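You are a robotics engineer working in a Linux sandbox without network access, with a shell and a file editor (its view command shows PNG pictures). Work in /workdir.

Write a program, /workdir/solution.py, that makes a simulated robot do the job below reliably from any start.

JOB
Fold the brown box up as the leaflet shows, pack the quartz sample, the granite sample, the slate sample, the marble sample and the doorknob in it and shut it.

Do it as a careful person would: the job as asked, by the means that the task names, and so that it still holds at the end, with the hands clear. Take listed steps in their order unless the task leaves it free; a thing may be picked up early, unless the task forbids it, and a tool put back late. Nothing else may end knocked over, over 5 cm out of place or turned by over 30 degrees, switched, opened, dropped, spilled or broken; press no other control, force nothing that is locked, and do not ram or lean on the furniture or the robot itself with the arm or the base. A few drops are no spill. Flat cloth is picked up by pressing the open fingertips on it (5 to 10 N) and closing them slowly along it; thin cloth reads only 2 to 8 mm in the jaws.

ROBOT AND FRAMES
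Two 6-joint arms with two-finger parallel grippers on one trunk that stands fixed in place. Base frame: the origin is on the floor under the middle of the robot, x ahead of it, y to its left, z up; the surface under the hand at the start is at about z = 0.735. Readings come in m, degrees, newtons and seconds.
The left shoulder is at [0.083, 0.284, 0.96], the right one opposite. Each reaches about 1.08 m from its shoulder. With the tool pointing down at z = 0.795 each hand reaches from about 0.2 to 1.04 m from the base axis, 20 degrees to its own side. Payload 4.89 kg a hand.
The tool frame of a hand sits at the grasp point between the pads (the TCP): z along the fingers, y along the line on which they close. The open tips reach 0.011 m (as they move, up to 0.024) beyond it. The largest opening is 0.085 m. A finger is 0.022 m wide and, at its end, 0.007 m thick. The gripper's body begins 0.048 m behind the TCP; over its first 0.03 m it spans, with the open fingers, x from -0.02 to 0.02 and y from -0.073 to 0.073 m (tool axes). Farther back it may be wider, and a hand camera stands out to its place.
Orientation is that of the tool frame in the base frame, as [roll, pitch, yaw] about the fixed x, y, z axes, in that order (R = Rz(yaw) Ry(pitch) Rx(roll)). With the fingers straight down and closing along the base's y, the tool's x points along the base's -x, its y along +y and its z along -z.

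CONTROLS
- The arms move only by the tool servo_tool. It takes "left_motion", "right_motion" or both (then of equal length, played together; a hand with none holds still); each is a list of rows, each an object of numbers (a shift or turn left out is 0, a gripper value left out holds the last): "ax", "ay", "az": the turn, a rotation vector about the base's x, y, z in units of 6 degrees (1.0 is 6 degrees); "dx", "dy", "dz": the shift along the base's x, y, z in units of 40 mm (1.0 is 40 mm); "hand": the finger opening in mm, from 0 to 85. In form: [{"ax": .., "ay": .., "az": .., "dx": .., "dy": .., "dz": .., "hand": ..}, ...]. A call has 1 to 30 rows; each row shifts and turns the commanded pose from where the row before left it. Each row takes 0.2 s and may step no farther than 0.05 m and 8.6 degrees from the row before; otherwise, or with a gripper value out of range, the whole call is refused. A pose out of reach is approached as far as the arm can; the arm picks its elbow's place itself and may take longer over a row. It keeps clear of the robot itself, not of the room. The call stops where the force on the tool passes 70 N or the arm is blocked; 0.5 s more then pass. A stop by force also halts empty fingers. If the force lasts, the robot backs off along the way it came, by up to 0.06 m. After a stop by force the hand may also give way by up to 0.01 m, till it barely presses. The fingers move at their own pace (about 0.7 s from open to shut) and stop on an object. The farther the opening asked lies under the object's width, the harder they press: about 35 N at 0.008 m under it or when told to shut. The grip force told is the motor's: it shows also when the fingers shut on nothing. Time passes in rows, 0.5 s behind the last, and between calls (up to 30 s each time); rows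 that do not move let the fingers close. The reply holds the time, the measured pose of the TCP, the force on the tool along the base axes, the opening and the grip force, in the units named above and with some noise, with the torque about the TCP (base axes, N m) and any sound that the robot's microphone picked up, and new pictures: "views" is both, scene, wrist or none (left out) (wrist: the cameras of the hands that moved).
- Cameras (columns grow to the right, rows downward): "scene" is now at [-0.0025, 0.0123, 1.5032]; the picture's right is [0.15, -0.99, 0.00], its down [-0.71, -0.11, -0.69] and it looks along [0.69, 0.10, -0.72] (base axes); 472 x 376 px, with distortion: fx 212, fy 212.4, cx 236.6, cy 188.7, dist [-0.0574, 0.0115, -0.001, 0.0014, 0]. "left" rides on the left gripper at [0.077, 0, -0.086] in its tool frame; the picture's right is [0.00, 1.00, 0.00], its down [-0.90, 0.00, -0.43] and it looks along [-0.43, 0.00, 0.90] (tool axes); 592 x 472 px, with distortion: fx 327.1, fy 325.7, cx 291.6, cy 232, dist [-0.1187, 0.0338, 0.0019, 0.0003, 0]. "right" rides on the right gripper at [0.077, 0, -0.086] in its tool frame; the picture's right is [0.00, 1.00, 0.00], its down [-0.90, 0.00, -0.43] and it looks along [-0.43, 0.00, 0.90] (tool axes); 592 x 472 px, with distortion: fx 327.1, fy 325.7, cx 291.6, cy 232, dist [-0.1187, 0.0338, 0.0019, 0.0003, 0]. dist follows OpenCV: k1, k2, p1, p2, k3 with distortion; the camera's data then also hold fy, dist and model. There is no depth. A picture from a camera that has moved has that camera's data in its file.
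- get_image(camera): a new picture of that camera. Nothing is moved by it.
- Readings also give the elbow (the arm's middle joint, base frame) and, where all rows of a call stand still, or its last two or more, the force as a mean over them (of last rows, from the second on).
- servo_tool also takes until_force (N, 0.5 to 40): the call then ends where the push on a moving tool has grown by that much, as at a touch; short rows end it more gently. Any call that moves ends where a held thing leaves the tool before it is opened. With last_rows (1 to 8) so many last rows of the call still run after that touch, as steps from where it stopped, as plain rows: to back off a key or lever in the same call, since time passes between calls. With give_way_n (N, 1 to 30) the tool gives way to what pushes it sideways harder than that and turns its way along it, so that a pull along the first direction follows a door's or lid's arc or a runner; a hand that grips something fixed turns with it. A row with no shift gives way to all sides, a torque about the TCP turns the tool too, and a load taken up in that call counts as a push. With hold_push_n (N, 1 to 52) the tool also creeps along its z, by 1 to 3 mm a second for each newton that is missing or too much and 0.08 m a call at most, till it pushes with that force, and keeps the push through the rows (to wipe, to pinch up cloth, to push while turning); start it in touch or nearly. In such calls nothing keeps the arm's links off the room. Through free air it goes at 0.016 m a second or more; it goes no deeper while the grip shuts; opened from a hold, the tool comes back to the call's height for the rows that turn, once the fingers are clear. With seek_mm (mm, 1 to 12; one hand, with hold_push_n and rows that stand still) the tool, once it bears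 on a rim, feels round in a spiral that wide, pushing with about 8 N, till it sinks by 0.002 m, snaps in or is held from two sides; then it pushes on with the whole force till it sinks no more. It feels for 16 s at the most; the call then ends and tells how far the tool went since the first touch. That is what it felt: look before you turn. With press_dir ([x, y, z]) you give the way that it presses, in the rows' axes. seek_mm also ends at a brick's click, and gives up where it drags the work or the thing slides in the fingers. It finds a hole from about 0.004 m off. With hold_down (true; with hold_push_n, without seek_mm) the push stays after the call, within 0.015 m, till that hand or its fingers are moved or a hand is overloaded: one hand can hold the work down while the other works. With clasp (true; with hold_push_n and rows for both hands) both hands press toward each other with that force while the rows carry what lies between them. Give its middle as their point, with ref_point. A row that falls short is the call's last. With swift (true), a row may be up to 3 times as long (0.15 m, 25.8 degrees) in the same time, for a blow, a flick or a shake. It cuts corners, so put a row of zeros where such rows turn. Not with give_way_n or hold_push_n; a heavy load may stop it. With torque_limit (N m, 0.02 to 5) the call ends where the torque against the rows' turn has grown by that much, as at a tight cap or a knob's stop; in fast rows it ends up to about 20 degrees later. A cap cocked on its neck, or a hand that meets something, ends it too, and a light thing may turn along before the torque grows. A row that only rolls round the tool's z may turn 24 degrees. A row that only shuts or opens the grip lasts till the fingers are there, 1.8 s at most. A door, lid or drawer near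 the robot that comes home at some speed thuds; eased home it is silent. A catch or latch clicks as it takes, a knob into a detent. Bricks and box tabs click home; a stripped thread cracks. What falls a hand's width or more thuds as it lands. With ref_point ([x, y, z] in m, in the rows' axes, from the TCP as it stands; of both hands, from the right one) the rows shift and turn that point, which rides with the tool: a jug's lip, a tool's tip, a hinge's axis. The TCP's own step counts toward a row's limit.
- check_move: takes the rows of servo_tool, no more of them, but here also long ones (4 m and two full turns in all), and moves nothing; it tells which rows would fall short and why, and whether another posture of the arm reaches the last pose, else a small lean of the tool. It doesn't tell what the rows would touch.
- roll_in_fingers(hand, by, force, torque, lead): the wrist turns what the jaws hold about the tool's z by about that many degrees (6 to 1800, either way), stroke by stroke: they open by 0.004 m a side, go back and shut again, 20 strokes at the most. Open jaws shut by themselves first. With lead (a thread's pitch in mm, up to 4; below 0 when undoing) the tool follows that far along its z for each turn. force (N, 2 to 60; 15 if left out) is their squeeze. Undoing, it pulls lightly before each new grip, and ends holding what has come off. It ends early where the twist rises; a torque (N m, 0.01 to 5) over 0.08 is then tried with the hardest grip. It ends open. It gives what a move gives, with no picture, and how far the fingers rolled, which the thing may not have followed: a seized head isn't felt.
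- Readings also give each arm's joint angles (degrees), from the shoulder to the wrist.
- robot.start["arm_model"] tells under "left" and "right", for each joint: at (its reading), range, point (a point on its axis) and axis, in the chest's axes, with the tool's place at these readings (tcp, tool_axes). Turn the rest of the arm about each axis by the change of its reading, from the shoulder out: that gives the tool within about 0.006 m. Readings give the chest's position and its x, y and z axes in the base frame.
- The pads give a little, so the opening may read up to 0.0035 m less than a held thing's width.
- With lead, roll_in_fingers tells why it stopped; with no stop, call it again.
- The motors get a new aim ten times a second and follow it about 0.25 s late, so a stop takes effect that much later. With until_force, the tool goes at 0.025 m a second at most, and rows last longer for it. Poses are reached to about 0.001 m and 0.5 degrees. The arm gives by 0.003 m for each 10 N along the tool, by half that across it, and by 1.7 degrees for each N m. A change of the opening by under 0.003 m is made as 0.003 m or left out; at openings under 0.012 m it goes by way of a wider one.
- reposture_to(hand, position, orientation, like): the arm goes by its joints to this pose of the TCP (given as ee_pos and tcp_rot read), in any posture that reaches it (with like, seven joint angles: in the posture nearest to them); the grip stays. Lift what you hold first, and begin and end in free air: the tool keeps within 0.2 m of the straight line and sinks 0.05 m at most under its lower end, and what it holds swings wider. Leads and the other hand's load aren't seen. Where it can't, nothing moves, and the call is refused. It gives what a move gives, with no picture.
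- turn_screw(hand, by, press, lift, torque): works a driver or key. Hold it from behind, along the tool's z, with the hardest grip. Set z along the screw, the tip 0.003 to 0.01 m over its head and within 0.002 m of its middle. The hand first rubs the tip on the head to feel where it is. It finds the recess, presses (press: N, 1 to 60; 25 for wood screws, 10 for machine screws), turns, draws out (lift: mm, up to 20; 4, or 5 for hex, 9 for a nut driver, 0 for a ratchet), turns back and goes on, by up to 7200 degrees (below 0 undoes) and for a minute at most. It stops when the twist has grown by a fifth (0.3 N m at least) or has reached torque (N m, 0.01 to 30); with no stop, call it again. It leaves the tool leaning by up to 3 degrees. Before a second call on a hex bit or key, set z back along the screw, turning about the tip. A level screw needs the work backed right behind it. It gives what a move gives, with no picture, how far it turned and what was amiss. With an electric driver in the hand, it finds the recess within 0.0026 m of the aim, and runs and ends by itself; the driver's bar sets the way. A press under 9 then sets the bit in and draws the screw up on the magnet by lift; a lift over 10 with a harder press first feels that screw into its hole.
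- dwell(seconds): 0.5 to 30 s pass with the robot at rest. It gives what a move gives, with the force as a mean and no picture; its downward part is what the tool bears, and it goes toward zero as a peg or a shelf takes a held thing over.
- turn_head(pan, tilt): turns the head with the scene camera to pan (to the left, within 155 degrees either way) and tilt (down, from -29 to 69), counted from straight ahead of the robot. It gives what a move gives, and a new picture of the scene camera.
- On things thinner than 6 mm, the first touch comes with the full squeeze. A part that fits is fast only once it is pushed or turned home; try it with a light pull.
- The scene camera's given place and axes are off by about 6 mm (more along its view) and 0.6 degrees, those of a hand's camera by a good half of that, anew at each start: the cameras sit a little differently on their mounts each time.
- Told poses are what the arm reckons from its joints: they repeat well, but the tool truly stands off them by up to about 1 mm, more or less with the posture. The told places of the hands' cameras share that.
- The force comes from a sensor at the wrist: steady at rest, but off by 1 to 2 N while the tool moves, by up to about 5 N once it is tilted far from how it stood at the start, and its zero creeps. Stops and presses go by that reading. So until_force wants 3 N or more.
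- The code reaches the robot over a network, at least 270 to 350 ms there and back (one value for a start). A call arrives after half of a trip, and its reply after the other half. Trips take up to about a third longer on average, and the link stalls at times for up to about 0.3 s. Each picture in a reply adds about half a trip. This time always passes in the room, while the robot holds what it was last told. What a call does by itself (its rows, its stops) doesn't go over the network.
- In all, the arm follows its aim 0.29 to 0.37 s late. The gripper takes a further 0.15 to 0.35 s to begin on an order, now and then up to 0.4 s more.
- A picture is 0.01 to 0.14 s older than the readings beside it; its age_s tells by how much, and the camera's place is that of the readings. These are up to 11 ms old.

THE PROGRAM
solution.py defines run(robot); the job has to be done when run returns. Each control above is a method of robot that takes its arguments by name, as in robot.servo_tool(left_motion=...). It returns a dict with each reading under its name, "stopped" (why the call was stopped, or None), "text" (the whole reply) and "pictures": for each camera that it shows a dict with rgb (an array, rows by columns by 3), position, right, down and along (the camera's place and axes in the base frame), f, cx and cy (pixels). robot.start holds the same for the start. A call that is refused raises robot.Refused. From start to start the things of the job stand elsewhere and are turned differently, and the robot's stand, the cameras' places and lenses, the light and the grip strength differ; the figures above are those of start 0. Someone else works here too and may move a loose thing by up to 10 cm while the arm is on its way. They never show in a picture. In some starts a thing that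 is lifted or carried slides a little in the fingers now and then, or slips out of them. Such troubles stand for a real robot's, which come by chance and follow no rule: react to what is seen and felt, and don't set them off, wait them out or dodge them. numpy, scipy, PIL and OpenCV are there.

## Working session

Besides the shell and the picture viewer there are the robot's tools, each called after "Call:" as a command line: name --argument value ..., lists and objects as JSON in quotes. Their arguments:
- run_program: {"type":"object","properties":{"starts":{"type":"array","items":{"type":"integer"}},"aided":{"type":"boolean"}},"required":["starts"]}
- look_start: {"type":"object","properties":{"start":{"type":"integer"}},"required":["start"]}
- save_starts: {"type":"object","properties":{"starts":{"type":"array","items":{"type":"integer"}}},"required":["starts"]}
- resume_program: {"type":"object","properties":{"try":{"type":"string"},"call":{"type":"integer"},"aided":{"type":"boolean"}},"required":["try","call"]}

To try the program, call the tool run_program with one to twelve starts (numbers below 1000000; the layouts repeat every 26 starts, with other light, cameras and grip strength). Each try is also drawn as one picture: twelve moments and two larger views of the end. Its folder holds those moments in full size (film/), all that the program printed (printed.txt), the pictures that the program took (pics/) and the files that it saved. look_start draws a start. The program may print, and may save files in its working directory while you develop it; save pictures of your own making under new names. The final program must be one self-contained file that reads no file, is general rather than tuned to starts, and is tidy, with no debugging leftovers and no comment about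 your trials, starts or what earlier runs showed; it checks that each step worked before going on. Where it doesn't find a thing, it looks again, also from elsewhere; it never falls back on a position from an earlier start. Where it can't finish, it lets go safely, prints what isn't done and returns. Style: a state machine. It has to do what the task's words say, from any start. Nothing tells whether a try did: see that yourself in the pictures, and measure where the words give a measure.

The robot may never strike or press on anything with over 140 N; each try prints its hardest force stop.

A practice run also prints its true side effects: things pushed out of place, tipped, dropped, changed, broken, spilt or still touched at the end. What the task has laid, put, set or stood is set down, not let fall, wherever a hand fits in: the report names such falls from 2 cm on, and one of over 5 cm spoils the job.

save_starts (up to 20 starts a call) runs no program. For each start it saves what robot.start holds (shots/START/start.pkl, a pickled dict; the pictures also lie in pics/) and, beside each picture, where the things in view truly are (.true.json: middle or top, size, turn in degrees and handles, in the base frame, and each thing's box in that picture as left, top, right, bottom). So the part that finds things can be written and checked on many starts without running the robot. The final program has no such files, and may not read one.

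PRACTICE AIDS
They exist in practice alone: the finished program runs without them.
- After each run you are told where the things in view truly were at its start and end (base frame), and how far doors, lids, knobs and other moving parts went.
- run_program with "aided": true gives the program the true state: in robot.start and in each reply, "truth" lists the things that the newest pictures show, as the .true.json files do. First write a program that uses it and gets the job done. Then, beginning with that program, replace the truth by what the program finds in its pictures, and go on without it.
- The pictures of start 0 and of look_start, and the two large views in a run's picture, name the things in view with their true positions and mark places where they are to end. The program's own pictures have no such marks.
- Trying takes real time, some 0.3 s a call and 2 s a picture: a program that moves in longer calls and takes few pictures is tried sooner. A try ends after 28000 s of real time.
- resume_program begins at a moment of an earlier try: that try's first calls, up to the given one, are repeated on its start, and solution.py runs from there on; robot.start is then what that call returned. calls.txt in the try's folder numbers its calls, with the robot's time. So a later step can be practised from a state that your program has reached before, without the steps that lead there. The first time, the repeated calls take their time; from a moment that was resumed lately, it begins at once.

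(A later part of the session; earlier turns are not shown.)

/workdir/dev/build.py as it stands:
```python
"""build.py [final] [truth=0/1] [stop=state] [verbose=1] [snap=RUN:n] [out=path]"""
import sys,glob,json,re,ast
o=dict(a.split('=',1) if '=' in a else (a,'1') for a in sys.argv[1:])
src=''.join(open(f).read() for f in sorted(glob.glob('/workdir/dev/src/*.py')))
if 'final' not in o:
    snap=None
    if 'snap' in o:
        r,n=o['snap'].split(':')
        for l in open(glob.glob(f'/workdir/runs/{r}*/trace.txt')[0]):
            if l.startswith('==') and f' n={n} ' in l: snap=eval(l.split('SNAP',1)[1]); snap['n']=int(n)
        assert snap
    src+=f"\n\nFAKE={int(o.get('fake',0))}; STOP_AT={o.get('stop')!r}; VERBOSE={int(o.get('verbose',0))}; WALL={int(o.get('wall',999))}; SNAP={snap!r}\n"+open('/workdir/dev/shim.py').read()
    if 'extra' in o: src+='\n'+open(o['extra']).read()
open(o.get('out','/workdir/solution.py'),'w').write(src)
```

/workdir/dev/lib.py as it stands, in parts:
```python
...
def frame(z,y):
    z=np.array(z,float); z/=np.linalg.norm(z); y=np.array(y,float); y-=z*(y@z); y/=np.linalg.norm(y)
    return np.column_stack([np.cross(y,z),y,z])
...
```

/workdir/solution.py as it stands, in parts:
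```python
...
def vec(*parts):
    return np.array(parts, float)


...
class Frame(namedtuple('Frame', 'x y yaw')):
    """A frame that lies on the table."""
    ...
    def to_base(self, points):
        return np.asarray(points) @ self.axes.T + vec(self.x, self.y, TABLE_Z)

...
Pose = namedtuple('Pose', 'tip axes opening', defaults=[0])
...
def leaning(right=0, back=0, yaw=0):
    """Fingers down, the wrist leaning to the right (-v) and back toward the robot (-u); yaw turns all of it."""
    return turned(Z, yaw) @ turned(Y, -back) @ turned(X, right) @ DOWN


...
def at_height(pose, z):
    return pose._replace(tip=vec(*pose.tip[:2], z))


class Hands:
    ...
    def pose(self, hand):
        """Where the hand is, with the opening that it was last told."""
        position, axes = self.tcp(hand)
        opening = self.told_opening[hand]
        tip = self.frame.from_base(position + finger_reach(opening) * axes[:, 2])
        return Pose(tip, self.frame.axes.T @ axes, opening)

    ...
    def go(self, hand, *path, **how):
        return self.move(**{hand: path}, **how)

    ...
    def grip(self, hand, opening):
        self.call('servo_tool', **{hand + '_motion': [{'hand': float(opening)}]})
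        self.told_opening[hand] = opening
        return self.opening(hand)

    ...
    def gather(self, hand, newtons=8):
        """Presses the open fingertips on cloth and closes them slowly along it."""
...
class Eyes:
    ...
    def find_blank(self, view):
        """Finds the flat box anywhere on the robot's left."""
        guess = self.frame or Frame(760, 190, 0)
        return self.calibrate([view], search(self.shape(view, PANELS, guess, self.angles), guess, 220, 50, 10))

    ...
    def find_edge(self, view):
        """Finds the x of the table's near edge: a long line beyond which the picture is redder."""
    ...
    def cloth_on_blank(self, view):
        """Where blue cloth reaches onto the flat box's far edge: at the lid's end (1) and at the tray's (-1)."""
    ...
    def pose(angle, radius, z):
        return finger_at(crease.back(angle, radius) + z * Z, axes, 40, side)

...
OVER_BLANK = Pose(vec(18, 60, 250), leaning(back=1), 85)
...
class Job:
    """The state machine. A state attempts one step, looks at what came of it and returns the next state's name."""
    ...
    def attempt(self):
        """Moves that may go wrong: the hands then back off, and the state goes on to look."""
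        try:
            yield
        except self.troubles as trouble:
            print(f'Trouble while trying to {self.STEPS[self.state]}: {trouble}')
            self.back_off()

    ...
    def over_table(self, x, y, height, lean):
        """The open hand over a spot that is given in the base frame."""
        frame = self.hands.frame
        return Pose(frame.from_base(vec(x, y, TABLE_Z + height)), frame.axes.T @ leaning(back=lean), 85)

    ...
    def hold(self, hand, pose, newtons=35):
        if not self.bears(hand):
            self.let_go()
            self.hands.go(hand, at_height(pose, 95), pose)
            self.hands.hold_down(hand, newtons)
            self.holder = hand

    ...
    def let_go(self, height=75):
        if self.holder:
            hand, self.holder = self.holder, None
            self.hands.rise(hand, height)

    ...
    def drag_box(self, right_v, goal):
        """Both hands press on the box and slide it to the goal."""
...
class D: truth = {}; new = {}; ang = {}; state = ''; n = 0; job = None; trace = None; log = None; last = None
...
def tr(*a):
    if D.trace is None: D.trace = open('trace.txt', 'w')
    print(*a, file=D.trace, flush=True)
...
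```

View /workdir/dev/t.png

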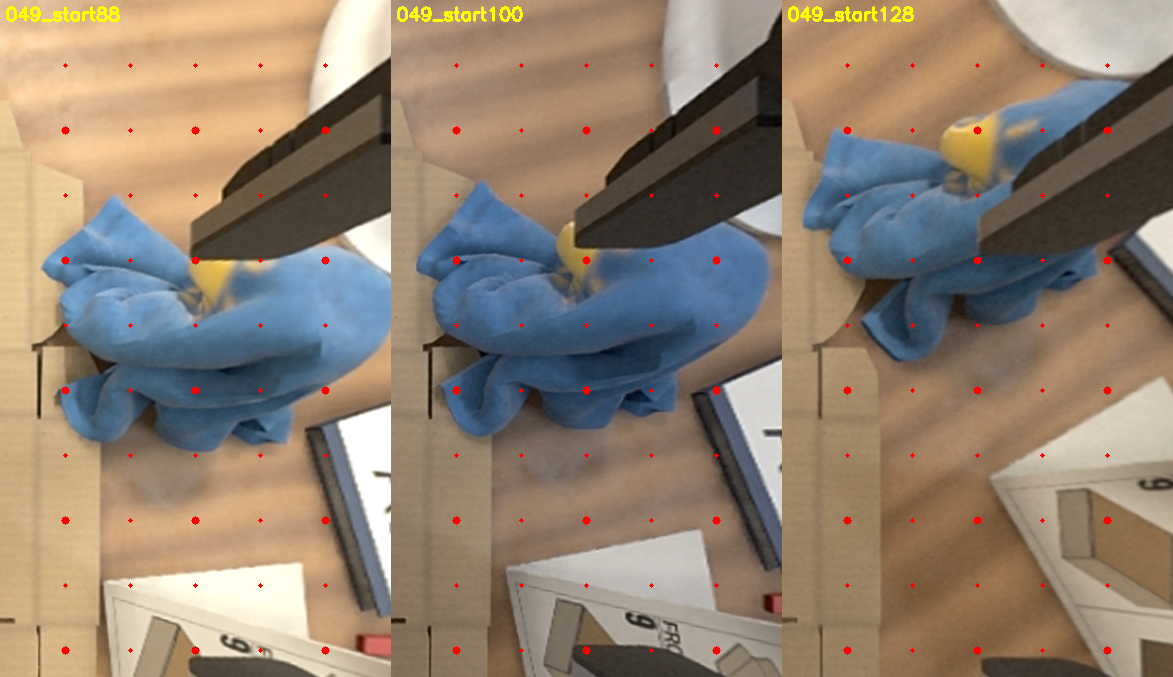

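```bash
cd /workdir; cat > dev/x6.py <<'E'
KEY = {0.204: 'a', 0.2925: 'b', 0.1821: 'c', 0.3631: 'a', 0.3112: 'b', 0.2666: 'c', 0.2303: 'd', 0.3071: 'e'}
def survey(self):
    D.state = 'survey'
    for spot in (None, (700, 220), (620, 120)):
        view = self.view('left', spot and self.over_table(*spot, 330, lean=3))
        if self.eyes.find_blank(view) and self.eyes.find_edge(view): break
    self.hands.frame = self.eyes.frame; self.goal_y = self.eyes.frame.y
    return 'place_blank'
Job.survey = survey
def at_cloth(hands, tip, opening=0):
    return Pose(tip, leaning(back=np.interp(hands.frame.to_base(tip)[0], (960, 1110), (16, 38)), yaw=np.interp(tip[1], (20, 80), (-30, -10))), opening)
def free_blank(self):
    D.state = 'free_blank'; hands = self.hands
    plan = KEY[round(hands.robot.start['left_ee_pos'][1], 4)]; tr('PLAN', plan)
    def overview():
        v = self.view('left', OVER_BLANK)
        if self.eyes.find_blank(v): hands.frame = self.eyes.frame
        return self.eyes.cloth_on_blank(v)
    def draw(handle, opening, corners, back, most=20, hold=(-15, -20), w=0):
        above = at_cloth(hands, handle, opening)
        hands.go('left', at_height(above, 70))
        self.hold('right', Pose(vec(*hold, 9), leaning(back=36, yaw=65), w), newtons=50)
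        hands.go('left', at_height(above, 35), rest=2); unloaded = hands.force('left')
        hands.go('left', at_height(above, 3), touch=5); hands.gather('left')
        tip, force = hands.pose('left').tip, 0
        for corner in corners:
            while (way := np.linalg.norm(corner - tip)) > 1:
                tip = tip + (corner - tip) * min(1, (18 if force < 0.35 * most else 9) / way)
                hands.go('left', at_cloth(hands, tip), step=6, rest=1)
                last, force = force, np.linalg.norm(hands.force('left') - unloaded)
                if force > most and force > last - 1: break
        hands.go('left', at_cloth(hands, back), step=12); hands.grip('left', 60)
        hands.go('left', at_height(hands.pose('left'), 110), step=25)
        self.let_go()
    snags = {s.end: s for s in self.snags}
    with self.attempt():
        if plan in 'abc':
            h = snags[-1].handle + vec(8, 0, 0); u = h[0]
            if plan == 'a': draw(h, 62, [vec(u + 4, 40, 13), vec(u + 17, 5, 13), vec(u + 60, 15, 15)], vec(u + 40, 70, 20))
            if plan == 'b': draw(h, 62, [vec(u - 22, 45, 15), vec(u - 15, 5, 15), vec(u + 25, 0, 13), vec(u + 60, 15, 15)], vec(u + 40, 70, 20))
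            if plan == 'c': draw(h - vec(6, 8, 0), 50, [vec(u + 20, 45, 11), vec(u + 55, 10, 11)], vec(u + 40, 70, 20))
        else:
            s = snags[1]
            if plan == 'd': draw(s.handle, 62, [vec(62, 285, 14), vec(64, 335, 14), vec(100, 350, 14), vec(150, 335, 14)], s.handle + vec(s.depth, 5, 20), most=25, hold=(-25, 20), w=85)
            if plan == 'e': draw(vec(92, 250, 0), 56, [vec(92 + 51, 250 + 115, 16)], s.handle + vec(s.depth, 5, 20), most=30, hold=(-25, 20), w=85)
    overview()
    with self.attempt(): self.drag_box(-105, Frame(*hands.frame.to_base(-30 * X)[:2], hands.frame.yaw))
    overview()
    raise Stop
Job.free_blank = free_blank
E
python3 dev/build.py wall=30 extra=dev/x6.py && python3 -c "import ast;ast.parse(open('/workdir/solution.py').read())"
```

```text
(no output)
```

Call:
run_program --starts '[140,166,192,178,204,230,154,180]' --aided true

```text
start 140: the program ran to its end; ended at 69 s after 37 calls; force stops 1, the hardest at 70 N; side effects: none; picture: runs/051_start140/film.png
truly, at the start (base frame, m): brown box middle [0.869, 0.236, 0.738], turned -5.0 degrees; quartz sample middle [0.77, -0.091, 0.753], turned -90.0 degrees; brown box inside top [0.869, 0.237, 0.74], turned -5.0 degrees; granite sample middle [0.77, -0.023, 0.753], turned -90.0 degrees; slate sample middle [0.856, -0.091, 0.753], turned -90.0 degrees; marble sample middle [0.856, -0.023, 0.753], turned -90.0 degrees; doorknob middle [0.932, -0.057, 0.754], turned -90.0 degrees; brown box left front ear middle [0.759, 0.138, 0.737], turned to 0.5 degrees (shut 90.0, open 0.0); brown box left side middle [0.768, 0.245, 0.737], turned to 0.2 degrees (shut 90.0, open 0.0); brown box left back ear middle [0.779, 0.35, 0.738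], turned to -0.0 degrees (shut 90.0, open 0.0); brown box front wall middle [0.859, 0.13, 0.738], turned to 0.3 degrees (shut 90.0, open 0.0); brown box wall top middle [0.856, 0.103, 0.737], turned to 0.0 degrees (shut 90.0, open 0.0); brown box inner wall middle [0.854, 0.076, 0.737], turned to 0.0 degrees (shut 90.0, open 0.0)
truly, at the end (base frame, m): brown box middle [0.839, 0.235, 0.737], turned -11.0 degrees; quartz sample middle [0.77, -0.091, 0.753], turned -90.0 degrees; brown box inside top [0.839, 0.236, 0.739], turned -11.0 degrees; granite sample middle [0.77, -0.023, 0.753], turned -90.0 degrees; slate sample middle [0.856, -0.091, 0.753], turned -90.0 degrees; marble sample middle [0.856, -0.023, 0.753], turned -90.0 degrees; doorknob middle [0.932, -0.057, 0.754], turned -90.0 degrees; brown box front wall middle [0.819, 0.131, 0.737], turned to 0.5 degrees (shut 90.0, open 0.0); brown box wall top middle [0.814, 0.104, 0.737], turned to 0.2 degrees (shut 90.0, open 0.0); brown box inner wall middle [0.809, 0.077, 0.737], turned to -0.0 degrees (shut 90.0, open 0.0); brown box left front ear middle [0.72, 0.148, 0.737], turned to 0.5 degrees (shut 90.0, open 0.0); brown box right front ear middle [0.917, 0.11, 0.738], turned to 0.5 degrees (shut 90.0, open 0.0); brown box left side middle [0.74, 0.253, 0.737], turned to 0.5 degrees (shut 90.0, open 0.0); brown box right side middle [0.938, 0.216, 0.739], turned to 1.7 degrees (shut 90.0, open 0.0); blue swatch board middle [0.85, -0.057, 0.739], turned -90.0 degrees; brown box back wall middle [0.859, 0.338, 0.738], turned to -1.2 degrees (shut 90.0, open 0.0)
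truly, parts that move: brown box left front ear turns from 90 (shut) to 0 (open) degrees: 0.5 at the start, 0.5 to 0.5 on the way, 0.5 at the end; brown box left side turns from 90 (shut) to 0 (open) degrees: 0.2 at the start, 0.2 to 0.5 on the way, 0.5 at the end; brown box left back ear turns from 90 (shut) to 0 (open) degrees: -0 at the start, -0 to 0.1 on the way, 0.1 at the end; brown box front wall turns from 90 (shut) to 0 (open) degrees: 0.3 at the start, 0.2 to 0.6 on the way, 0.5 at the end; brown box wall top turns from 90 (shut) to 0 (open) degrees: 0 at the start, 0 to 0.2 on the way, 0.2 at the end; brown box inner wall turns from 90 (shut) to 0 (open) degrees: 0 at the start, 0 to 0 on the way, -0 at the end; brown box right front ear turns from 90 (shut) to 0 (open) degrees: -0 at the start, -0 to 0.5 on the way, 0.5 at the end; brown box back wall turns from 90 (shut) to 0 (open) degrees: -0.7 at the start, -1.4 to 1.1 on the way, -1.2 at the end
Trouble while trying to free_blank: stopped in row 3 (right hand): the force on the tool passed its limit at 70 N (the readings are from after the stop); the commanded pose is now the measured one
END t68 n37  {}

start 166: the program ran to its end; ended at 62 s after 26 calls; force stops 1, the hardest at 70 N; side effects: none; picture: runs/051_start166/film.png
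truly, at the start (base frame, m): brown box middle [0.869, 0.236, 0.738], turned -5.0 degrees; quartz sample middle [0.77, -0.091, 0.753], turned -90.0 degrees; brown box inside top [0.869, 0.237, 0.74], turned -5.0 degrees; granite sample middle [0.77, -0.023, 0.753], turned -90.0 degrees; slate sample middle [0.856, -0.091, 0.753], turned -90.0 degrees; marble sample middle [0.856, -0.023, 0.753], turned -90.0 degrees; doorknob middle [0.932, -0.057, 0.754], turned -90.0 degrees; brown box left side middle [0.768, 0.245, 0.737], turned to 0.2 degrees (shut 90.0, open 0.0); brown box left back ear middle [0.779, 0.35, 0.738], turned to -0.0 degrees (shut 90.0, open 0.0); brown box left front ear middle [0.759, 0.138, 0.737], turned to 0.5 degrees (shut 90.0, open 0.0); brown box left lid wing middle [0.798, 0.453, 0.737], turned to 0.0 degrees (shut 90.0, open 0.0); brown box back wall middle [0.879, 0.341, 0.739], turned to -0.7 degrees (shut 90.0, open 0.0); brown box front wall middle [0.859, 0.13, 0.738], turned to 0.3 degrees (shut 90.0, open 0.0); brown box lid middle [0.888, 0.441, 0.738], turned to -0.3 degrees (shut 90.0, open 0.0); brown box wall top middle [0.856, 0.103, 0.737], turned to 0.0 degrees (shut 90.0, open 0.0); brown box inner wall middle [0.854, 0.076, 0.737], turned to 0.0 degrees (shut 90.0, open 0.0)
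truly, at the end (base frame, m): brown box middle [0.832, 0.24, 0.737], turned -6.0 degrees; quartz sample middle [0.77, -0.091, 0.753], turned -90.0 degrees; brown box inside top [0.832, 0.242, 0.739], turned -6.0 degrees; granite sample middle [0.77, -0.023, 0.753], turned -90.0 degrees; slate sample middle [0.856, -0.091, 0.753], turned -90.0 degrees; marble sample middle [0.856, -0.023, 0.753], turned -90.0 degrees; doorknob middle [0.932, -0.057, 0.754], turned -90.0 degrees; brown box front wall middle [0.821, 0.135, 0.737], turned to 0.6 degrees (shut 90.0, open 0.0); brown box wall top middle [0.819, 0.107, 0.737], turned to 0.3 degrees (shut 90.0, open 0.0); brown box inner wall middle [0.816, 0.081, 0.737], turned to 0.1 degrees (shut 90.0, open 0.0); brown box left front ear middle [0.721, 0.143, 0.737], turned to 1.3 degrees (shut 90.0, open 0.0); brown box right front ear middle [0.921, 0.123, 0.738], turned to 1.1 degrees (shut 90.0, open 0.0); brown box left side middle [0.732, 0.25, 0.738], turned to 1.1 degrees (shut 90.0, open 0.0); brown box right side middle [0.932, 0.23, 0.738], turned to 1.5 degrees (shut 90.0, open 0.0); blue swatch board middle [0.85, -0.057, 0.739], turned -90.0 degrees; brown box back wall middle [0.843, 0.345, 0.738], turned to -1.3 degrees (shut 90.0, open 0.0)
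truly, parts that move: brown box left side turns from 90 (shut) to 0 (open) degrees: 0.2 at the start, 0.2 to 1.8 on the way, 1.1 at the end; brown box left back ear turns from 90 (shut) to 0 (open) degrees: -0 at the start, -0 to 0.1 on the way, 0.1 at the end; brown box left front ear turns from 90 (shut) to 0 (open) degrees: 0.5 at the start, 0.5 to 1.5 on the way, 1.3 at the end; brown box left lid wing turns from 90 (shut) to 0 (open) degrees: 0 at the start, 0 to 0.1 on the way, 0.1 at the end; brown box back wall turns from 90 (shut) to 0 (open) degrees: -0.7 at the start, -1.3 to 1.9 on the way, -1.3 at the end; brown box front wall turns from 90 (shut) to 0 (open) degrees: 0.3 at the start, 0.3 to 1.6 on the way, 0.6 at the end; brown box lid turns from 90 (shut) to 0 (open) degrees: -0.3 at the start, -1.1 to 4.5 on the way, 0.7 at the end; brown box wall top turns from 90 (shut) to 0 (open) degrees: 0 at the start, 0 to 0.3 on the way, 0.3 at the end
Trouble while trying to free_blank: stopped in row 2 (right hand): the force on the tool passed its limit at 70 N (the readings are from after the stop); the commanded pose is now the measured one
END t61 n26  {}

start 192: the program ran to its end; ended at 77 s after 39 calls; force stops 0; side effects: none; picture: runs/051_start192/film.png
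truly, at the start (base frame, m): brown box middle [0.869, 0.236, 0.738], turned -5.0 degrees; quartz sample middle [0.77, -0.091, 0.753], turned -90.0 degrees; brown box inside top [0.869, 0.237, 0.74], turned -5.0 degrees; granite sample middle [0.77, -0.023, 0.753], turned -90.0 degrees; slate sample middle [0.856, -0.091, 0.753], turned -90.0 degrees; marble sample middle [0.856, -0.023, 0.753], turned -90.0 degrees; doorknob middle [0.932, -0.057, 0.754], turned -90.0 degrees; brown box left front ear middle [0.759, 0.138, 0.737], turned to 0.5 degrees (shut 90.0, open 0.0); brown box left side middle [0.768, 0.245, 0.737], turned to 0.2 degrees (shut 90.0, open 0.0); brown box left back ear middle [0.779, 0.35, 0.738], turned to -0.0 degrees (shut 90.0, open 0.0); brown box front wall middle [0.859, 0.13, 0.738], turned to 0.3 degrees (shut 90.0, open 0.0); brown box wall top middle [0.856, 0.103, 0.737], turned to 0.0 degrees (shut 90.0, open 0.0); brown box inner wall middle [0.854, 0.076, 0.737], turned to 0.0 degrees (shut 90.0, open 0.0)
truly, at the end (base frame, m): brown box middle [0.839, 0.243, 0.737], turned -5.0 degrees; quartz sample middle [0.77, -0.091, 0.753], turned -90.0 degrees; brown box inside top [0.839, 0.245, 0.739], turned -5.0 degrees; granite sample middle [0.77, -0.023, 0.753], turned -90.0 degrees; slate sample middle [0.856, -0.091, 0.753], turned -90.0 degrees; marble sample middle [0.856, -0.023, 0.753], turned -90.0 degrees; doorknob middle [0.932, -0.057, 0.754], turned -90.0 degrees; brown box front wall middle [0.829, 0.138, 0.737], turned to 0.5 degrees (shut 90.0, open 0.0); brown box wall top middle [0.827, 0.111, 0.737], turned to 0.3 degrees (shut 90.0, open 0.0); brown box inner wall middle [0.825, 0.084, 0.737], turned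 to 0.1 degrees (shut 90.0, open 0.0); brown box left front ear middle [0.729, 0.145, 0.737], turned to 0.5 degrees (shut 90.0, open 0.0); brown box right front ear middle [0.929, 0.128, 0.738], turned to 0.9 degrees (shut 90.0, open 0.0); brown box left side middle [0.738, 0.252, 0.737], turned to 0.5 degrees (shut 90.0, open 0.0); brown box right side middle [0.939, 0.235, 0.738], turned to 1.5 degrees (shut 90.0, open 0.0); blue swatch board middle [0.85, -0.057, 0.739], turned -90.0 degrees; brown box back wall middle [0.848, 0.349, 0.737], turned to -1.4 degrees (shut 90.0, open 0.0)
truly, parts that move: brown box left front ear turns from 90 (shut) to 0 (open) degrees: 0.5 at the start, 0.5 to 0.5 on the way, 0.5 at the end; brown box left side turns from 90 (shut) to 0 (open) degrees: 0.2 at the start, 0.2 to 0.5 on the way, 0.5 at the end; brown box left back ear turns from 90 (shut) to 0 (open) degrees: -0 at the start, -0 to -0 on the way, 0 at the end; brown box front wall turns from 90 (shut) to 0 (open) degrees: 0.3 at the start, 0.1 to 0.5 on the way, 0.5 at the end; brown box wall top turns from 90 (shut) to 0 (open) degrees: 0 at the start, 0 to 0.3 on the way, 0.3 at the end; brown box inner wall turns from 90 (shut) to 0 (open) degrees: 0 at the start, 0 to 0.1 on the way, 0.1 at the end; brown box right front ear turns from 90 (shut) to 0 (open) degrees: -0 at the start, -0 to 1 on the way, 0.9 at the end; brown box back wall turns from 90 (shut) to 0 (open) degrees: -0.7 at the start, -1.5 to 2.1 on the way, -1.4 at the end
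END t76 n39  {}

start 178: the program ran to its end; ended at 62 s after 32 calls; force stops 1, the hardest at 70 N; side effects: none; picture: runs/051_start178/film.png
truly, at the start (base frame, m): brown box middle [0.815, 0.239, 0.738], turned -11.0 degrees; quartz sample middle [0.715, -0.111, 0.753], turned -84.0 degrees; brown box inside top [0.816, 0.241, 0.74], turned -11.0 degrees; granite sample middle [0.708, -0.044, 0.753], turned -84.0 degrees; slate sample middle [0.801, -0.102, 0.753], turned -84.0 degrees; marble sample middle [0.794, -0.034, 0.753], turned -84.0 degrees; doorknob middle [0.873, -0.06, 0.754], turned -84.0 degrees; brown box left back ear middle [0.737, 0.362, 0.739], turned to -0.0 degrees (shut 90.0, open 0.0); brown box left side middle [0.717, 0.259, 0.737], turned to 0.2 degrees (shut 90.0, open 0.0); brown box left lid wing middle [0.768, 0.462, 0.737], turned to -0.0 degrees (shut 90.0, open 0.0); brown box back wall middle [0.836, 0.343, 0.739], turned to -0.9 degrees (shut 90.0, open 0.0); brown box lid middle [0.856, 0.442, 0.738], turned to -0.3 degrees (shut 90.0, open 0.0); brown box left front ear middle [0.696, 0.154, 0.737], turned to 0.6 degrees (shut 90.0, open 0.0); brown box right back ear middle [0.935, 0.323, 0.74], turned to -0.4 degrees (shut 90.0, open 0.0); brown box front wall middle [0.795, 0.135, 0.737], turned to 0.4 degrees (shut 90.0, open 0.0); brown box lid flap middle [0.875, 0.536, 0.737], turned to 0.1 degrees (shut 90.0, open 0.0)
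truly, at the end (base frame, m): brown box middle [0.782, 0.247, 0.738], turned -13.0 degrees; quartz sample middle [0.715, -0.111, 0.753], turned -84.0 degrees; brown box inside top [0.782, 0.249, 0.739], turned -13.0 degrees; granite sample middle [0.708, -0.044, 0.753], turned -84.0 degrees; slate sample middle [0.801, -0.102, 0.753], turned -84.0 degrees; marble sample middle [0.794, -0.034, 0.753], turned -84.0 degrees; doorknob middle [0.873, -0.06, 0.754], turned -84.0 degrees; brown box front wall middle [0.759, 0.144, 0.737], turned to 0.7 degrees (shut 90.0, open 0.0); brown box wall top middle [0.753, 0.117, 0.737], turned to 0.5 degrees (shut 90.0, open 0.0); brown box inner wall middle [0.747, 0.091, 0.737], turned to 0.1 degrees (shut 90.0, open 0.0); brown box right front ear middle [0.856, 0.12, 0.738], turned to 0.6 degrees (shut 90.0, open 0.0); brown box left front ear middle [0.66, 0.164, 0.737], turned to 0.7 degrees (shut 90.0, open 0.0); brown box right side middle [0.88, 0.225, 0.739], turned to 1.3 degrees (shut 90.0, open 0.0); brown box left side middle [0.684, 0.269, 0.737], turned to 0.6 degrees (shut 90.0, open 0.0); blue swatch board middle [0.791, -0.069, 0.739], turned -84.0 degrees; brown box back wall middle [0.805, 0.35, 0.738], turned to -0.7 degrees (shut 90.0, open 0.0)
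truly, parts that move: brown box left back ear turns from 90 (shut) to 0 (open) degrees: -0 at the start, -0 to 0.1 on the way, 0.1 at the end; brown box left side turns from 90 (shut) to 0 (open) degrees: 0.2 at the start, 0.2 to 0.7 on the way, 0.6 at the end; brown box left lid wing turns from 90 (shut) to 0 (open) degrees: -0 at the start, -0 to -0 on the way, 0 at the end; brown box back wall turns from 90 (shut) to 0 (open) degrees: -0.9 at the start, -1.1 to 1.2 on the way, -0.7 at the end; brown box lid turns from 90 (shut) to 0 (open) degrees: -0.3 at the start, -0.6 to 0.3 on the way, -0 at the end; brown box left front ear turns from 90 (shut) to 0 (open) degrees: 0.6 at the start, 0.6 to 0.8 on the way, 0.7 at the end; brown box right back ear turns from 90 (shut) to 0 (open) degrees: -0.4 at the start, -0.4 to 1.8 on the way, 0.3 at the end; brown box front wall turns from 90 (shut) to 0 (open) degrees: 0.4 at the start, 0.3 to 0.9 on the way, 0.7 at the end
Trouble while trying to free_blank: stopped in row 4 (right hand): the force on the tool passed its limit at 70 N (the readings are from after the stop); the commanded pose is now the measured one
END t60 n32  {}

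start 204: the program ran to its end; ended at 66 s after 34 calls; force stops 1, the hardest at 70 N; side effects: none; picture: runs/051_start204/film.png
truly, at the start (base frame, m): brown box middle [0.815, 0.239, 0.738], turned -11.0 degrees; quartz sample middle [0.715, -0.111, 0.753], turned -84.0 degrees; brown box inside top [0.816, 0.241, 0.74], turned -11.0 degrees; granite sample middle [0.708, -0.044, 0.753], turned -84.0 degrees; slate sample middle [0.801, -0.102, 0.753], turned -84.0 degrees; marble sample middle [0.794, -0.034, 0.753], turned -84.0 degrees; doorknob middle [0.873, -0.06, 0.754], turned -84.0 degrees; brown box left side middle [0.717, 0.259, 0.737], turned to 0.2 degrees (shut 90.0, open 0.0); brown box left back ear middle [0.737, 0.362, 0.739], turned to -0.0 degrees (shut 90.0, open 0.0); blue swatch board middle [0.791, -0.069, 0.739], turned -84.0 degrees; brown box left front ear middle [0.696, 0.154, 0.737], turned to 0.6 degrees (shut 90.0, open 0.0); brown box left lid wing middle [0.768, 0.462, 0.737], turned to -0.0 degrees (shut 90.0, open 0.0); brown box back wall middle [0.836, 0.343, 0.739], turned to -0.9 degrees (shut 90.0, open 0.0); brown box front wall middle [0.795, 0.135, 0.737], turned to 0.4 degrees (shut 90.0, open 0.0); brown box wall top middle [0.789, 0.109, 0.737], turned to 0.1 degrees (shut 90.0, open 0.0); brown box lid middle [0.856, 0.442, 0.738], turned to -0.3 degrees (shut 90.0, open 0.0)
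truly, at the end (base frame, m): brown box middle [0.781, 0.243, 0.738], turned -16.0 degrees; quartz sample middle [0.715, -0.111, 0.753], turned -84.0 degrees; brown box inside top [0.781, 0.245, 0.739], turned -16.0 degrees; granite sample middle [0.708, -0.044, 0.753], turned -84.0 degrees; slate sample middle [0.801, -0.102, 0.753], turned -84.0 degrees; marble sample middle [0.794, -0.034, 0.753], turned -84.0 degrees; doorknob middle [0.873, -0.06, 0.754], turned -84.0 degrees; brown box front wall middle [0.751, 0.141, 0.737], turned to 0.8 degrees (shut 90.0, open 0.0); brown box wall top middle [0.744, 0.115, 0.737], turned to 0.4 degrees (shut 90.0, open 0.0); brown box inner wall middle [0.736, 0.089, 0.738], turned to 0.1 degrees (shut 90.0, open 0.0); brown box right front ear middle [0.847, 0.112, 0.739], turned to 0.7 degrees (shut 90.0, open 0.0); brown box left front ear middle [0.654, 0.167, 0.737], turned to 0.8 degrees (shut 90.0, open 0.0); brown box right side middle [0.877, 0.215, 0.739], turned to 1.4 degrees (shut 90.0, open 0.0); brown box left side middle [0.684, 0.271, 0.737], turned to 0.7 degrees (shut 90.0, open 0.0); blue swatch board middle [0.791, -0.069, 0.739], turned -84.0 degrees; brown box back wall middle [0.81, 0.345, 0.738], turned to -1.0 degrees (shut 90.0, open 0.0)
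truly, parts that move: brown box left side turns from 90 (shut) to 0 (open) degrees: 0.2 at the start, 0.2 to 0.8 on the way, 0.7 at the end; brown box left back ear turns from 90 (shut) to 0 (open) degrees: -0 at the start, -0 to 0.1 on the way, 0.1 at the end; brown box left front ear turns from 90 (shut) to 0 (open) degrees: 0.6 at the start, 0.6 to 0.8 on the way, 0.8 at the end; brown box left lid wing turns from 90 (shut) to 0 (open) degrees: -0 at the start, -0 to 0.1 on the way, 0.1 at the end; brown box back wall turns from 90 (shut) to 0 (open) degrees: -0.9 at the start, -1 to 5 on the way, -1 at the end; brown box front wall turns from 90 (shut) to 0 (open) degrees: 0.4 at the start, 0.4 to 0.8 on the way, 0.8 at the end; brown box wall top turns from 90 (shut) to 0 (open) degrees: 0.1 at the start, 0.1 to 0.4 on the way, 0.4 at the end; brown box lid turns from 90 (shut) to 0 (open) degrees: -0.3 at the start, -0.6 to 0.7 on the way, 0.2 at the end
Trouble while trying to free_blank: stopped in row 3 (right hand): the force on the tool passed its limit at 70 N (the readings are from after the stop); the commanded pose is now the measured one
END t65 n34  {}

start 230: the program ran to its end; ended at 72 s after 37 calls; force stops 0; side effects: none; picture: runs/051_start230/film.png
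truly, at the start (base frame, m): brown box middle [0.815, 0.239, 0.738], turned -11.0 degrees; quartz sample middle [0.716, -0.111, 0.753], turned -84.0 degrees; brown box inside top [0.816, 0.241, 0.74], turned -11.0 degrees; granite sample middle [0.708, -0.043, 0.753], turned -84.0 degrees; slate sample middle [0.801, -0.102, 0.753], turned -84.0 degrees; marble sample middle [0.794, -0.034, 0.753], turned -84.0 degrees; doorknob middle [0.873, -0.06, 0.754], turned -84.0 degrees; brown box left side middle [0.717, 0.259, 0.737], turned to 0.2 degrees (shut 90.0, open 0.0); brown box left front ear middle [0.696, 0.154, 0.737], turned to 0.6 degrees (shut 90.0, open 0.0); brown box left back ear middle [0.737, 0.362, 0.739], turned to -0.0 degrees (shut 90.0, open 0.0); brown box front wall middle [0.795, 0.136, 0.737], turned to 0.4 degrees (shut 90.0, open 0.0); brown box back wall middle [0.836, 0.343, 0.739], turned to -0.9 degrees (shut 90.0, open 0.0); brown box wall top middle [0.789, 0.109, 0.737], turned to 0.1 degrees (shut 90.0, open 0.0); brown box left lid wing middle [0.768, 0.462, 0.737], turned to -0.0 degrees (shut 90.0, open 0.0); brown box inner wall middle [0.784, 0.082, 0.737], turned to 0.1 degrees (shut 90.0, open 0.0); brown box lid middle [0.856, 0.442, 0.738], turned to -0.3 degrees (shut 90.0, open 0.0)
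truly, at the end (base frame, m): brown box middle [0.786, 0.244, 0.739], turned -14.0 degrees; quartz sample middle [0.716, -0.111, 0.753], turned -84.0 degrees; brown box inside top [0.786, 0.246, 0.741], turned -14.0 degrees; granite sample middle [0.708, -0.043, 0.753], turned -84.0 degrees; slate sample middle [0.801, -0.102, 0.753], turned -84.0 degrees; marble sample middle [0.794, -0.034, 0.753], turned -84.0 degrees; doorknob middle [0.873, -0.06, 0.754], turned -84.0 degrees; brown box front wall middle [0.761, 0.141, 0.738], turned to 1.0 degrees (shut 90.0, open 0.0); brown box wall top middle [0.755, 0.115, 0.738], turned to 0.7 degrees (shut 90.0, open 0.0); brown box inner wall middle [0.748, 0.088, 0.738], turned to 0.4 degrees (shut 90.0, open 0.0); brown box left front ear middle [0.663, 0.163, 0.737], turned to 1.3 degrees (shut 90.0, open 0.0); brown box right front ear middle [0.858, 0.116, 0.74], turned to 1.3 degrees (shut 90.0, open 0.0); brown box left side middle [0.688, 0.268, 0.738], turned to 0.6 degrees (shut 90.0, open 0.0); brown box right side middle [0.884, 0.221, 0.741], turned to 1.7 degrees (shut 90.0, open 0.0); blue swatch board middle [0.791, -0.069, 0.739], turned -84.0 degrees; brown box back wall middle [0.811, 0.347, 0.74], turned to -1.3 degrees (shut 90.0, open 0.0)
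truly, parts that move: brown box left side turns from 90 (shut) to 0 (open) degrees: 0.2 at the start, 0.2 to 0.6 on the way, 0.6 at the end; brown box left front ear turns from 90 (shut) to 0 (open) degrees: 0.6 at the start, 0.6 to 1.5 on the way, 1.3 at the end; brown box left back ear turns from 90 (shut) to 0 (open) degrees: -0 at the start, -0 to -0 on the way, -0 at the end; brown box front wall turns from 90 (shut) to 0 (open) degrees: 0.4 at the start, 0.4 to 1.6 on the way, 1 at the end; brown box back wall turns from 90 (shut) to 0 (open) degrees: -0.9 at the start, -1.3 to 3.1 on the way, -1.3 at the end; brown box wall top turns from 90 (shut) to 0 (open) degrees: 0.1 at the start, 0.1 to 0.7 on the way, 0.7 at the end; brown box left lid wing turns from 90 (shut) to 0 (open) degrees: -0 at the start, -0 to 0.1 on the way, 0.1 at the end; brown box inner wall turns from 90 (shut) to 0 (open) degrees: 0.1 at the start, 0.1 to 0.4 on the way, 0.4 at the end
END t70 n37  {}

start 154: the program ran to its end; ended at 80 s after 34 calls; force stops 0; side effects: none; picture: runs/051_start154/film.png
truly, at the start (base frame, m): brown box middle [0.698, 0.205, 0.737], turned -31.0 degrees; quartz sample middle [0.647, -0.171, 0.753], turned -82.0 degrees; brown box inside top [0.698, 0.206, 0.738], turned -31.0 degrees; granite sample middle [0.637, -0.104, 0.753], turned -82.0 degrees; slate sample middle [0.732, -0.159, 0.753], turned -82.0 degrees; marble sample middle [0.722, -0.091, 0.753], turned -82.0 degrees; doorknob middle [0.802, -0.114, 0.754], turned -82.0 degrees; brown box left front ear middle [0.556, 0.163, 0.737], turned to 0.0 degrees (shut 90.0, open 0.0); brown box left side middle [0.611, 0.256, 0.737], turned to 0.1 degrees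 (shut 90.0, open 0.0); blue swatch board middle [0.721, -0.126, 0.739], turned -82.0 degrees; brown box front wall middle [0.644, 0.114, 0.737], turned to -0.0 degrees (shut 90.0, open 0.0); brown box wall top middle [0.63, 0.09, 0.737], turned to 0.0 degrees (shut 90.0, open 0.0); brown box left back ear middle [0.665, 0.346, 0.737], turned to 0.0 degrees (shut 90.0, open 0.0); brown box inner wall middle [0.616, 0.067, 0.737], turned to 0.0 degrees (shut 90.0, open 0.0); brown box back wall middle [0.751, 0.296, 0.737], turned to 0.5 degrees (shut 90.0, open 0.0); brown box right front ear middle [0.73, 0.061, 0.737], turned to -0.0 degrees (shut 90.0, open 0.0)
truly, at the end (base frame, m): brown box middle [0.674, 0.221, 0.737], turned -35.0 degrees; quartz sample middle [0.647, -0.171, 0.753], turned -82.0 degrees; brown box inside top [0.675, 0.222, 0.738], turned -35.0 degrees; granite sample middle [0.637, -0.104, 0.753], turned -82.0 degrees; slate sample middle [0.732, -0.159, 0.753], turned -82.0 degrees; marble sample middle [0.722, -0.091, 0.753], turned -82.0 degrees; doorknob middle [0.802, -0.114, 0.754], turned -82.0 degrees; brown box front wall middle [0.613, 0.134, 0.736], turned to -0.0 degrees (shut 90.0, open 0.0); brown box wall top middle [0.597, 0.112, 0.737], turned to 0.1 degrees (shut 90.0, open 0.0); brown box inner wall middle [0.582, 0.09, 0.737], turned to 0.0 degrees (shut 90.0, open 0.0); brown box right front ear middle [0.695, 0.075, 0.737], turned to 0.6 degrees (shut 90.0, open 0.0); brown box left front ear middle [0.53, 0.191, 0.737], turned to 0.6 degrees (shut 90.0, open 0.0); brown box right side middle [0.756, 0.163, 0.737], turned to 0.0 degrees (shut 90.0, open 0.0); brown box left side middle [0.592, 0.279, 0.737], turned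 to 0.3 degrees (shut 90.0, open 0.0); brown box back wall middle [0.735, 0.307, 0.737], turned to 0.1 degrees (shut 90.0, open 0.0); brown box right back ear middle [0.817, 0.249, 0.737], turned to 0.2 degrees (shut 90.0, open 0.0)
truly, parts that move: brown box left front ear turns from 90 (shut) to 0 (open) degrees: 0 at the start, 0 to 0.6 on the way, 0.6 at the end; brown box left side turns from 90 (shut) to 0 (open) degrees: 0.1 at the start, 0.1 to 0.3 on the way, 0.3 at the end; brown box front wall turns from 90 (shut) to 0 (open) degrees: -0 at the start, -0 to 0.6 on the way, -0 at the end; brown box wall top turns from 90 (shut) to 0 (open) degrees: 0 at the start, 0 to 0.1 on the way, 0.1 at the end; brown box left back ear turns from 90 (shut) to 0 (open) degrees: 0 at the start, 0 to 0.5 on the way, 0.5 at the end; brown box inner wall turns from 90 (shut) to 0 (open) degrees: 0 at the start, 0 to 0 on the way, 0 at the end; brown box back wall turns from 90 (shut) to 0 (open) degrees: 0.5 at the start, -0 to 10.7 on the way, 0.1 at the end; brown box right front ear turns from 90 (shut) to 0 (open) degrees: -0 at the start, -0 to 0.6 on the way, 0.6 at the end
END t79 n34  {}

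start 180: the program ran to its end; ended at 66 s after 35 calls; force stops 1, the hardest at 70 N; side effects: none; picture: runs/051_start180/film.png
truly, at the start (base frame, m): brown box middle [0.698, 0.205, 0.737], turned -31.0 degrees; quartz sample middle [0.647, -0.171, 0.753], turned -82.0 degrees; brown box inside top [0.698, 0.206, 0.738], turned -31.0 degrees; granite sample middle [0.637, -0.104, 0.753], turned -82.0 degrees; slate sample middle [0.732, -0.159, 0.753], turned -82.0 degrees; marble sample middle [0.722, -0.091, 0.753], turned -82.0 degrees; doorknob middle [0.802, -0.114, 0.754], turned -82.0 degrees; brown box left back ear middle [0.665, 0.346, 0.737], turned to 0.0 degrees (shut 90.0, open 0.0); brown box left side middle [0.611, 0.256, 0.737], turned to 0.1 degrees (shut 90.0, open 0.0); brown box back wall middle [0.751, 0.296, 0.737], turned to 0.5 degrees (shut 90.0, open 0.0); brown box left lid wing middle [0.726, 0.431, 0.738], turned to -0.0 degrees (shut 90.0, open 0.0); brown box lid middle [0.802, 0.382, 0.738], turned to 0.4 degrees (shut 90.0, open 0.0); blue swatch board middle [0.721, -0.126, 0.739], turned -82.0 degrees; brown box left front ear middle [0.556, 0.163, 0.737], turned to 0.0 degrees (shut 90.0, open 0.0); brown box right back ear middle [0.838, 0.244, 0.737], turned to -0.0 degrees (shut 90.0, open 0.0); brown box front wall middle [0.644, 0.114, 0.737], turned to -0.0 degrees (shut 90.0, open 0.0)
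truly, at the end (base frame, m): brown box middle [0.727, 0.255, 0.737], turned -30.0 degrees; brown box inside top [0.728, 0.256, 0.738], turned -30.0 degrees; granite sample middle [0.637, -0.104, 0.753], turned -82.0 degrees; slate sample middle [0.732, -0.159, 0.753], turned -82.0 degrees; marble sample middle [0.722, -0.091, 0.753], turned -82.0 degrees; doorknob middle [0.802, -0.114, 0.754], turned -82.0 degrees; brown box front wall middle [0.674, 0.163, 0.736], turned to 0.0 degrees (shut 90.0, open 0.0); brown box wall top middle [0.66, 0.14, 0.737], turned to 0.4 degrees (shut 90.0, open 0.0); brown box inner wall middle [0.647, 0.116, 0.737], turned to 0.0 degrees (shut 90.0, open 0.0); brown box right front ear middle [0.76, 0.112, 0.737], turned to 0.3 degrees (shut 90.0, open 0.0); brown box left front ear middle [0.586, 0.212, 0.737], turned to 0.2 degrees (shut 90.0, open 0.0); brown box right side middle [0.814, 0.205, 0.737], turned to 0.3 degrees (shut 90.0, open 0.0); brown box left side middle [0.639, 0.305, 0.737], turned to 0.1 degrees (shut 90.0, open 0.0); brown box back wall middle [0.779, 0.347, 0.737], turned to 0.5 degrees (shut 90.0, open 0.0); brown box right back ear middle [0.866, 0.296, 0.737], turned to 0.1 degrees (shut 90.0, open 0.0); brown box left back ear middle [0.692, 0.396, 0.737], turned to 0.3 degrees (shut 90.0, open 0.0)
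truly, parts that move: brown box left back ear turns from 90 (shut) to 0 (open) degrees: 0 at the start, 0 to 0.3 on the way, 0.3 at the end; brown box left side turns from 90 (shut) to 0 (open) degrees: 0.1 at the start, -0 to 0.1 on the way, 0.1 at the end; brown box back wall turns from 90 (shut) to 0 (open) degrees: 0.5 at the start, 0 to 1.6 on the way, 0.5 at the end; brown box left lid wing turns from 90 (shut) to 0 (open) degrees: -0 at the start, -0 to 0.1 on the way, 0.1 at the end; brown box lid turns from 90 (shut) to 0 (open) degrees: 0.4 at the start, -1.4 to 0.9 on the way, 0.9 at the end; brown box left front ear turns from 90 (shut) to 0 (open) degrees: 0 at the start, 0 to 0.2 on the way, 0.2 at the end; brown box right back ear turns from 90 (shut) to 0 (open) degrees: -0 at the start, -0 to 0.1 on the way, 0.1 at the end; brown box front wall turns from 90 (shut) to 0 (open) degrees: -0 at the start, -0 to 0.4 on the way, 0 at the end
END t65 n35  {}
```

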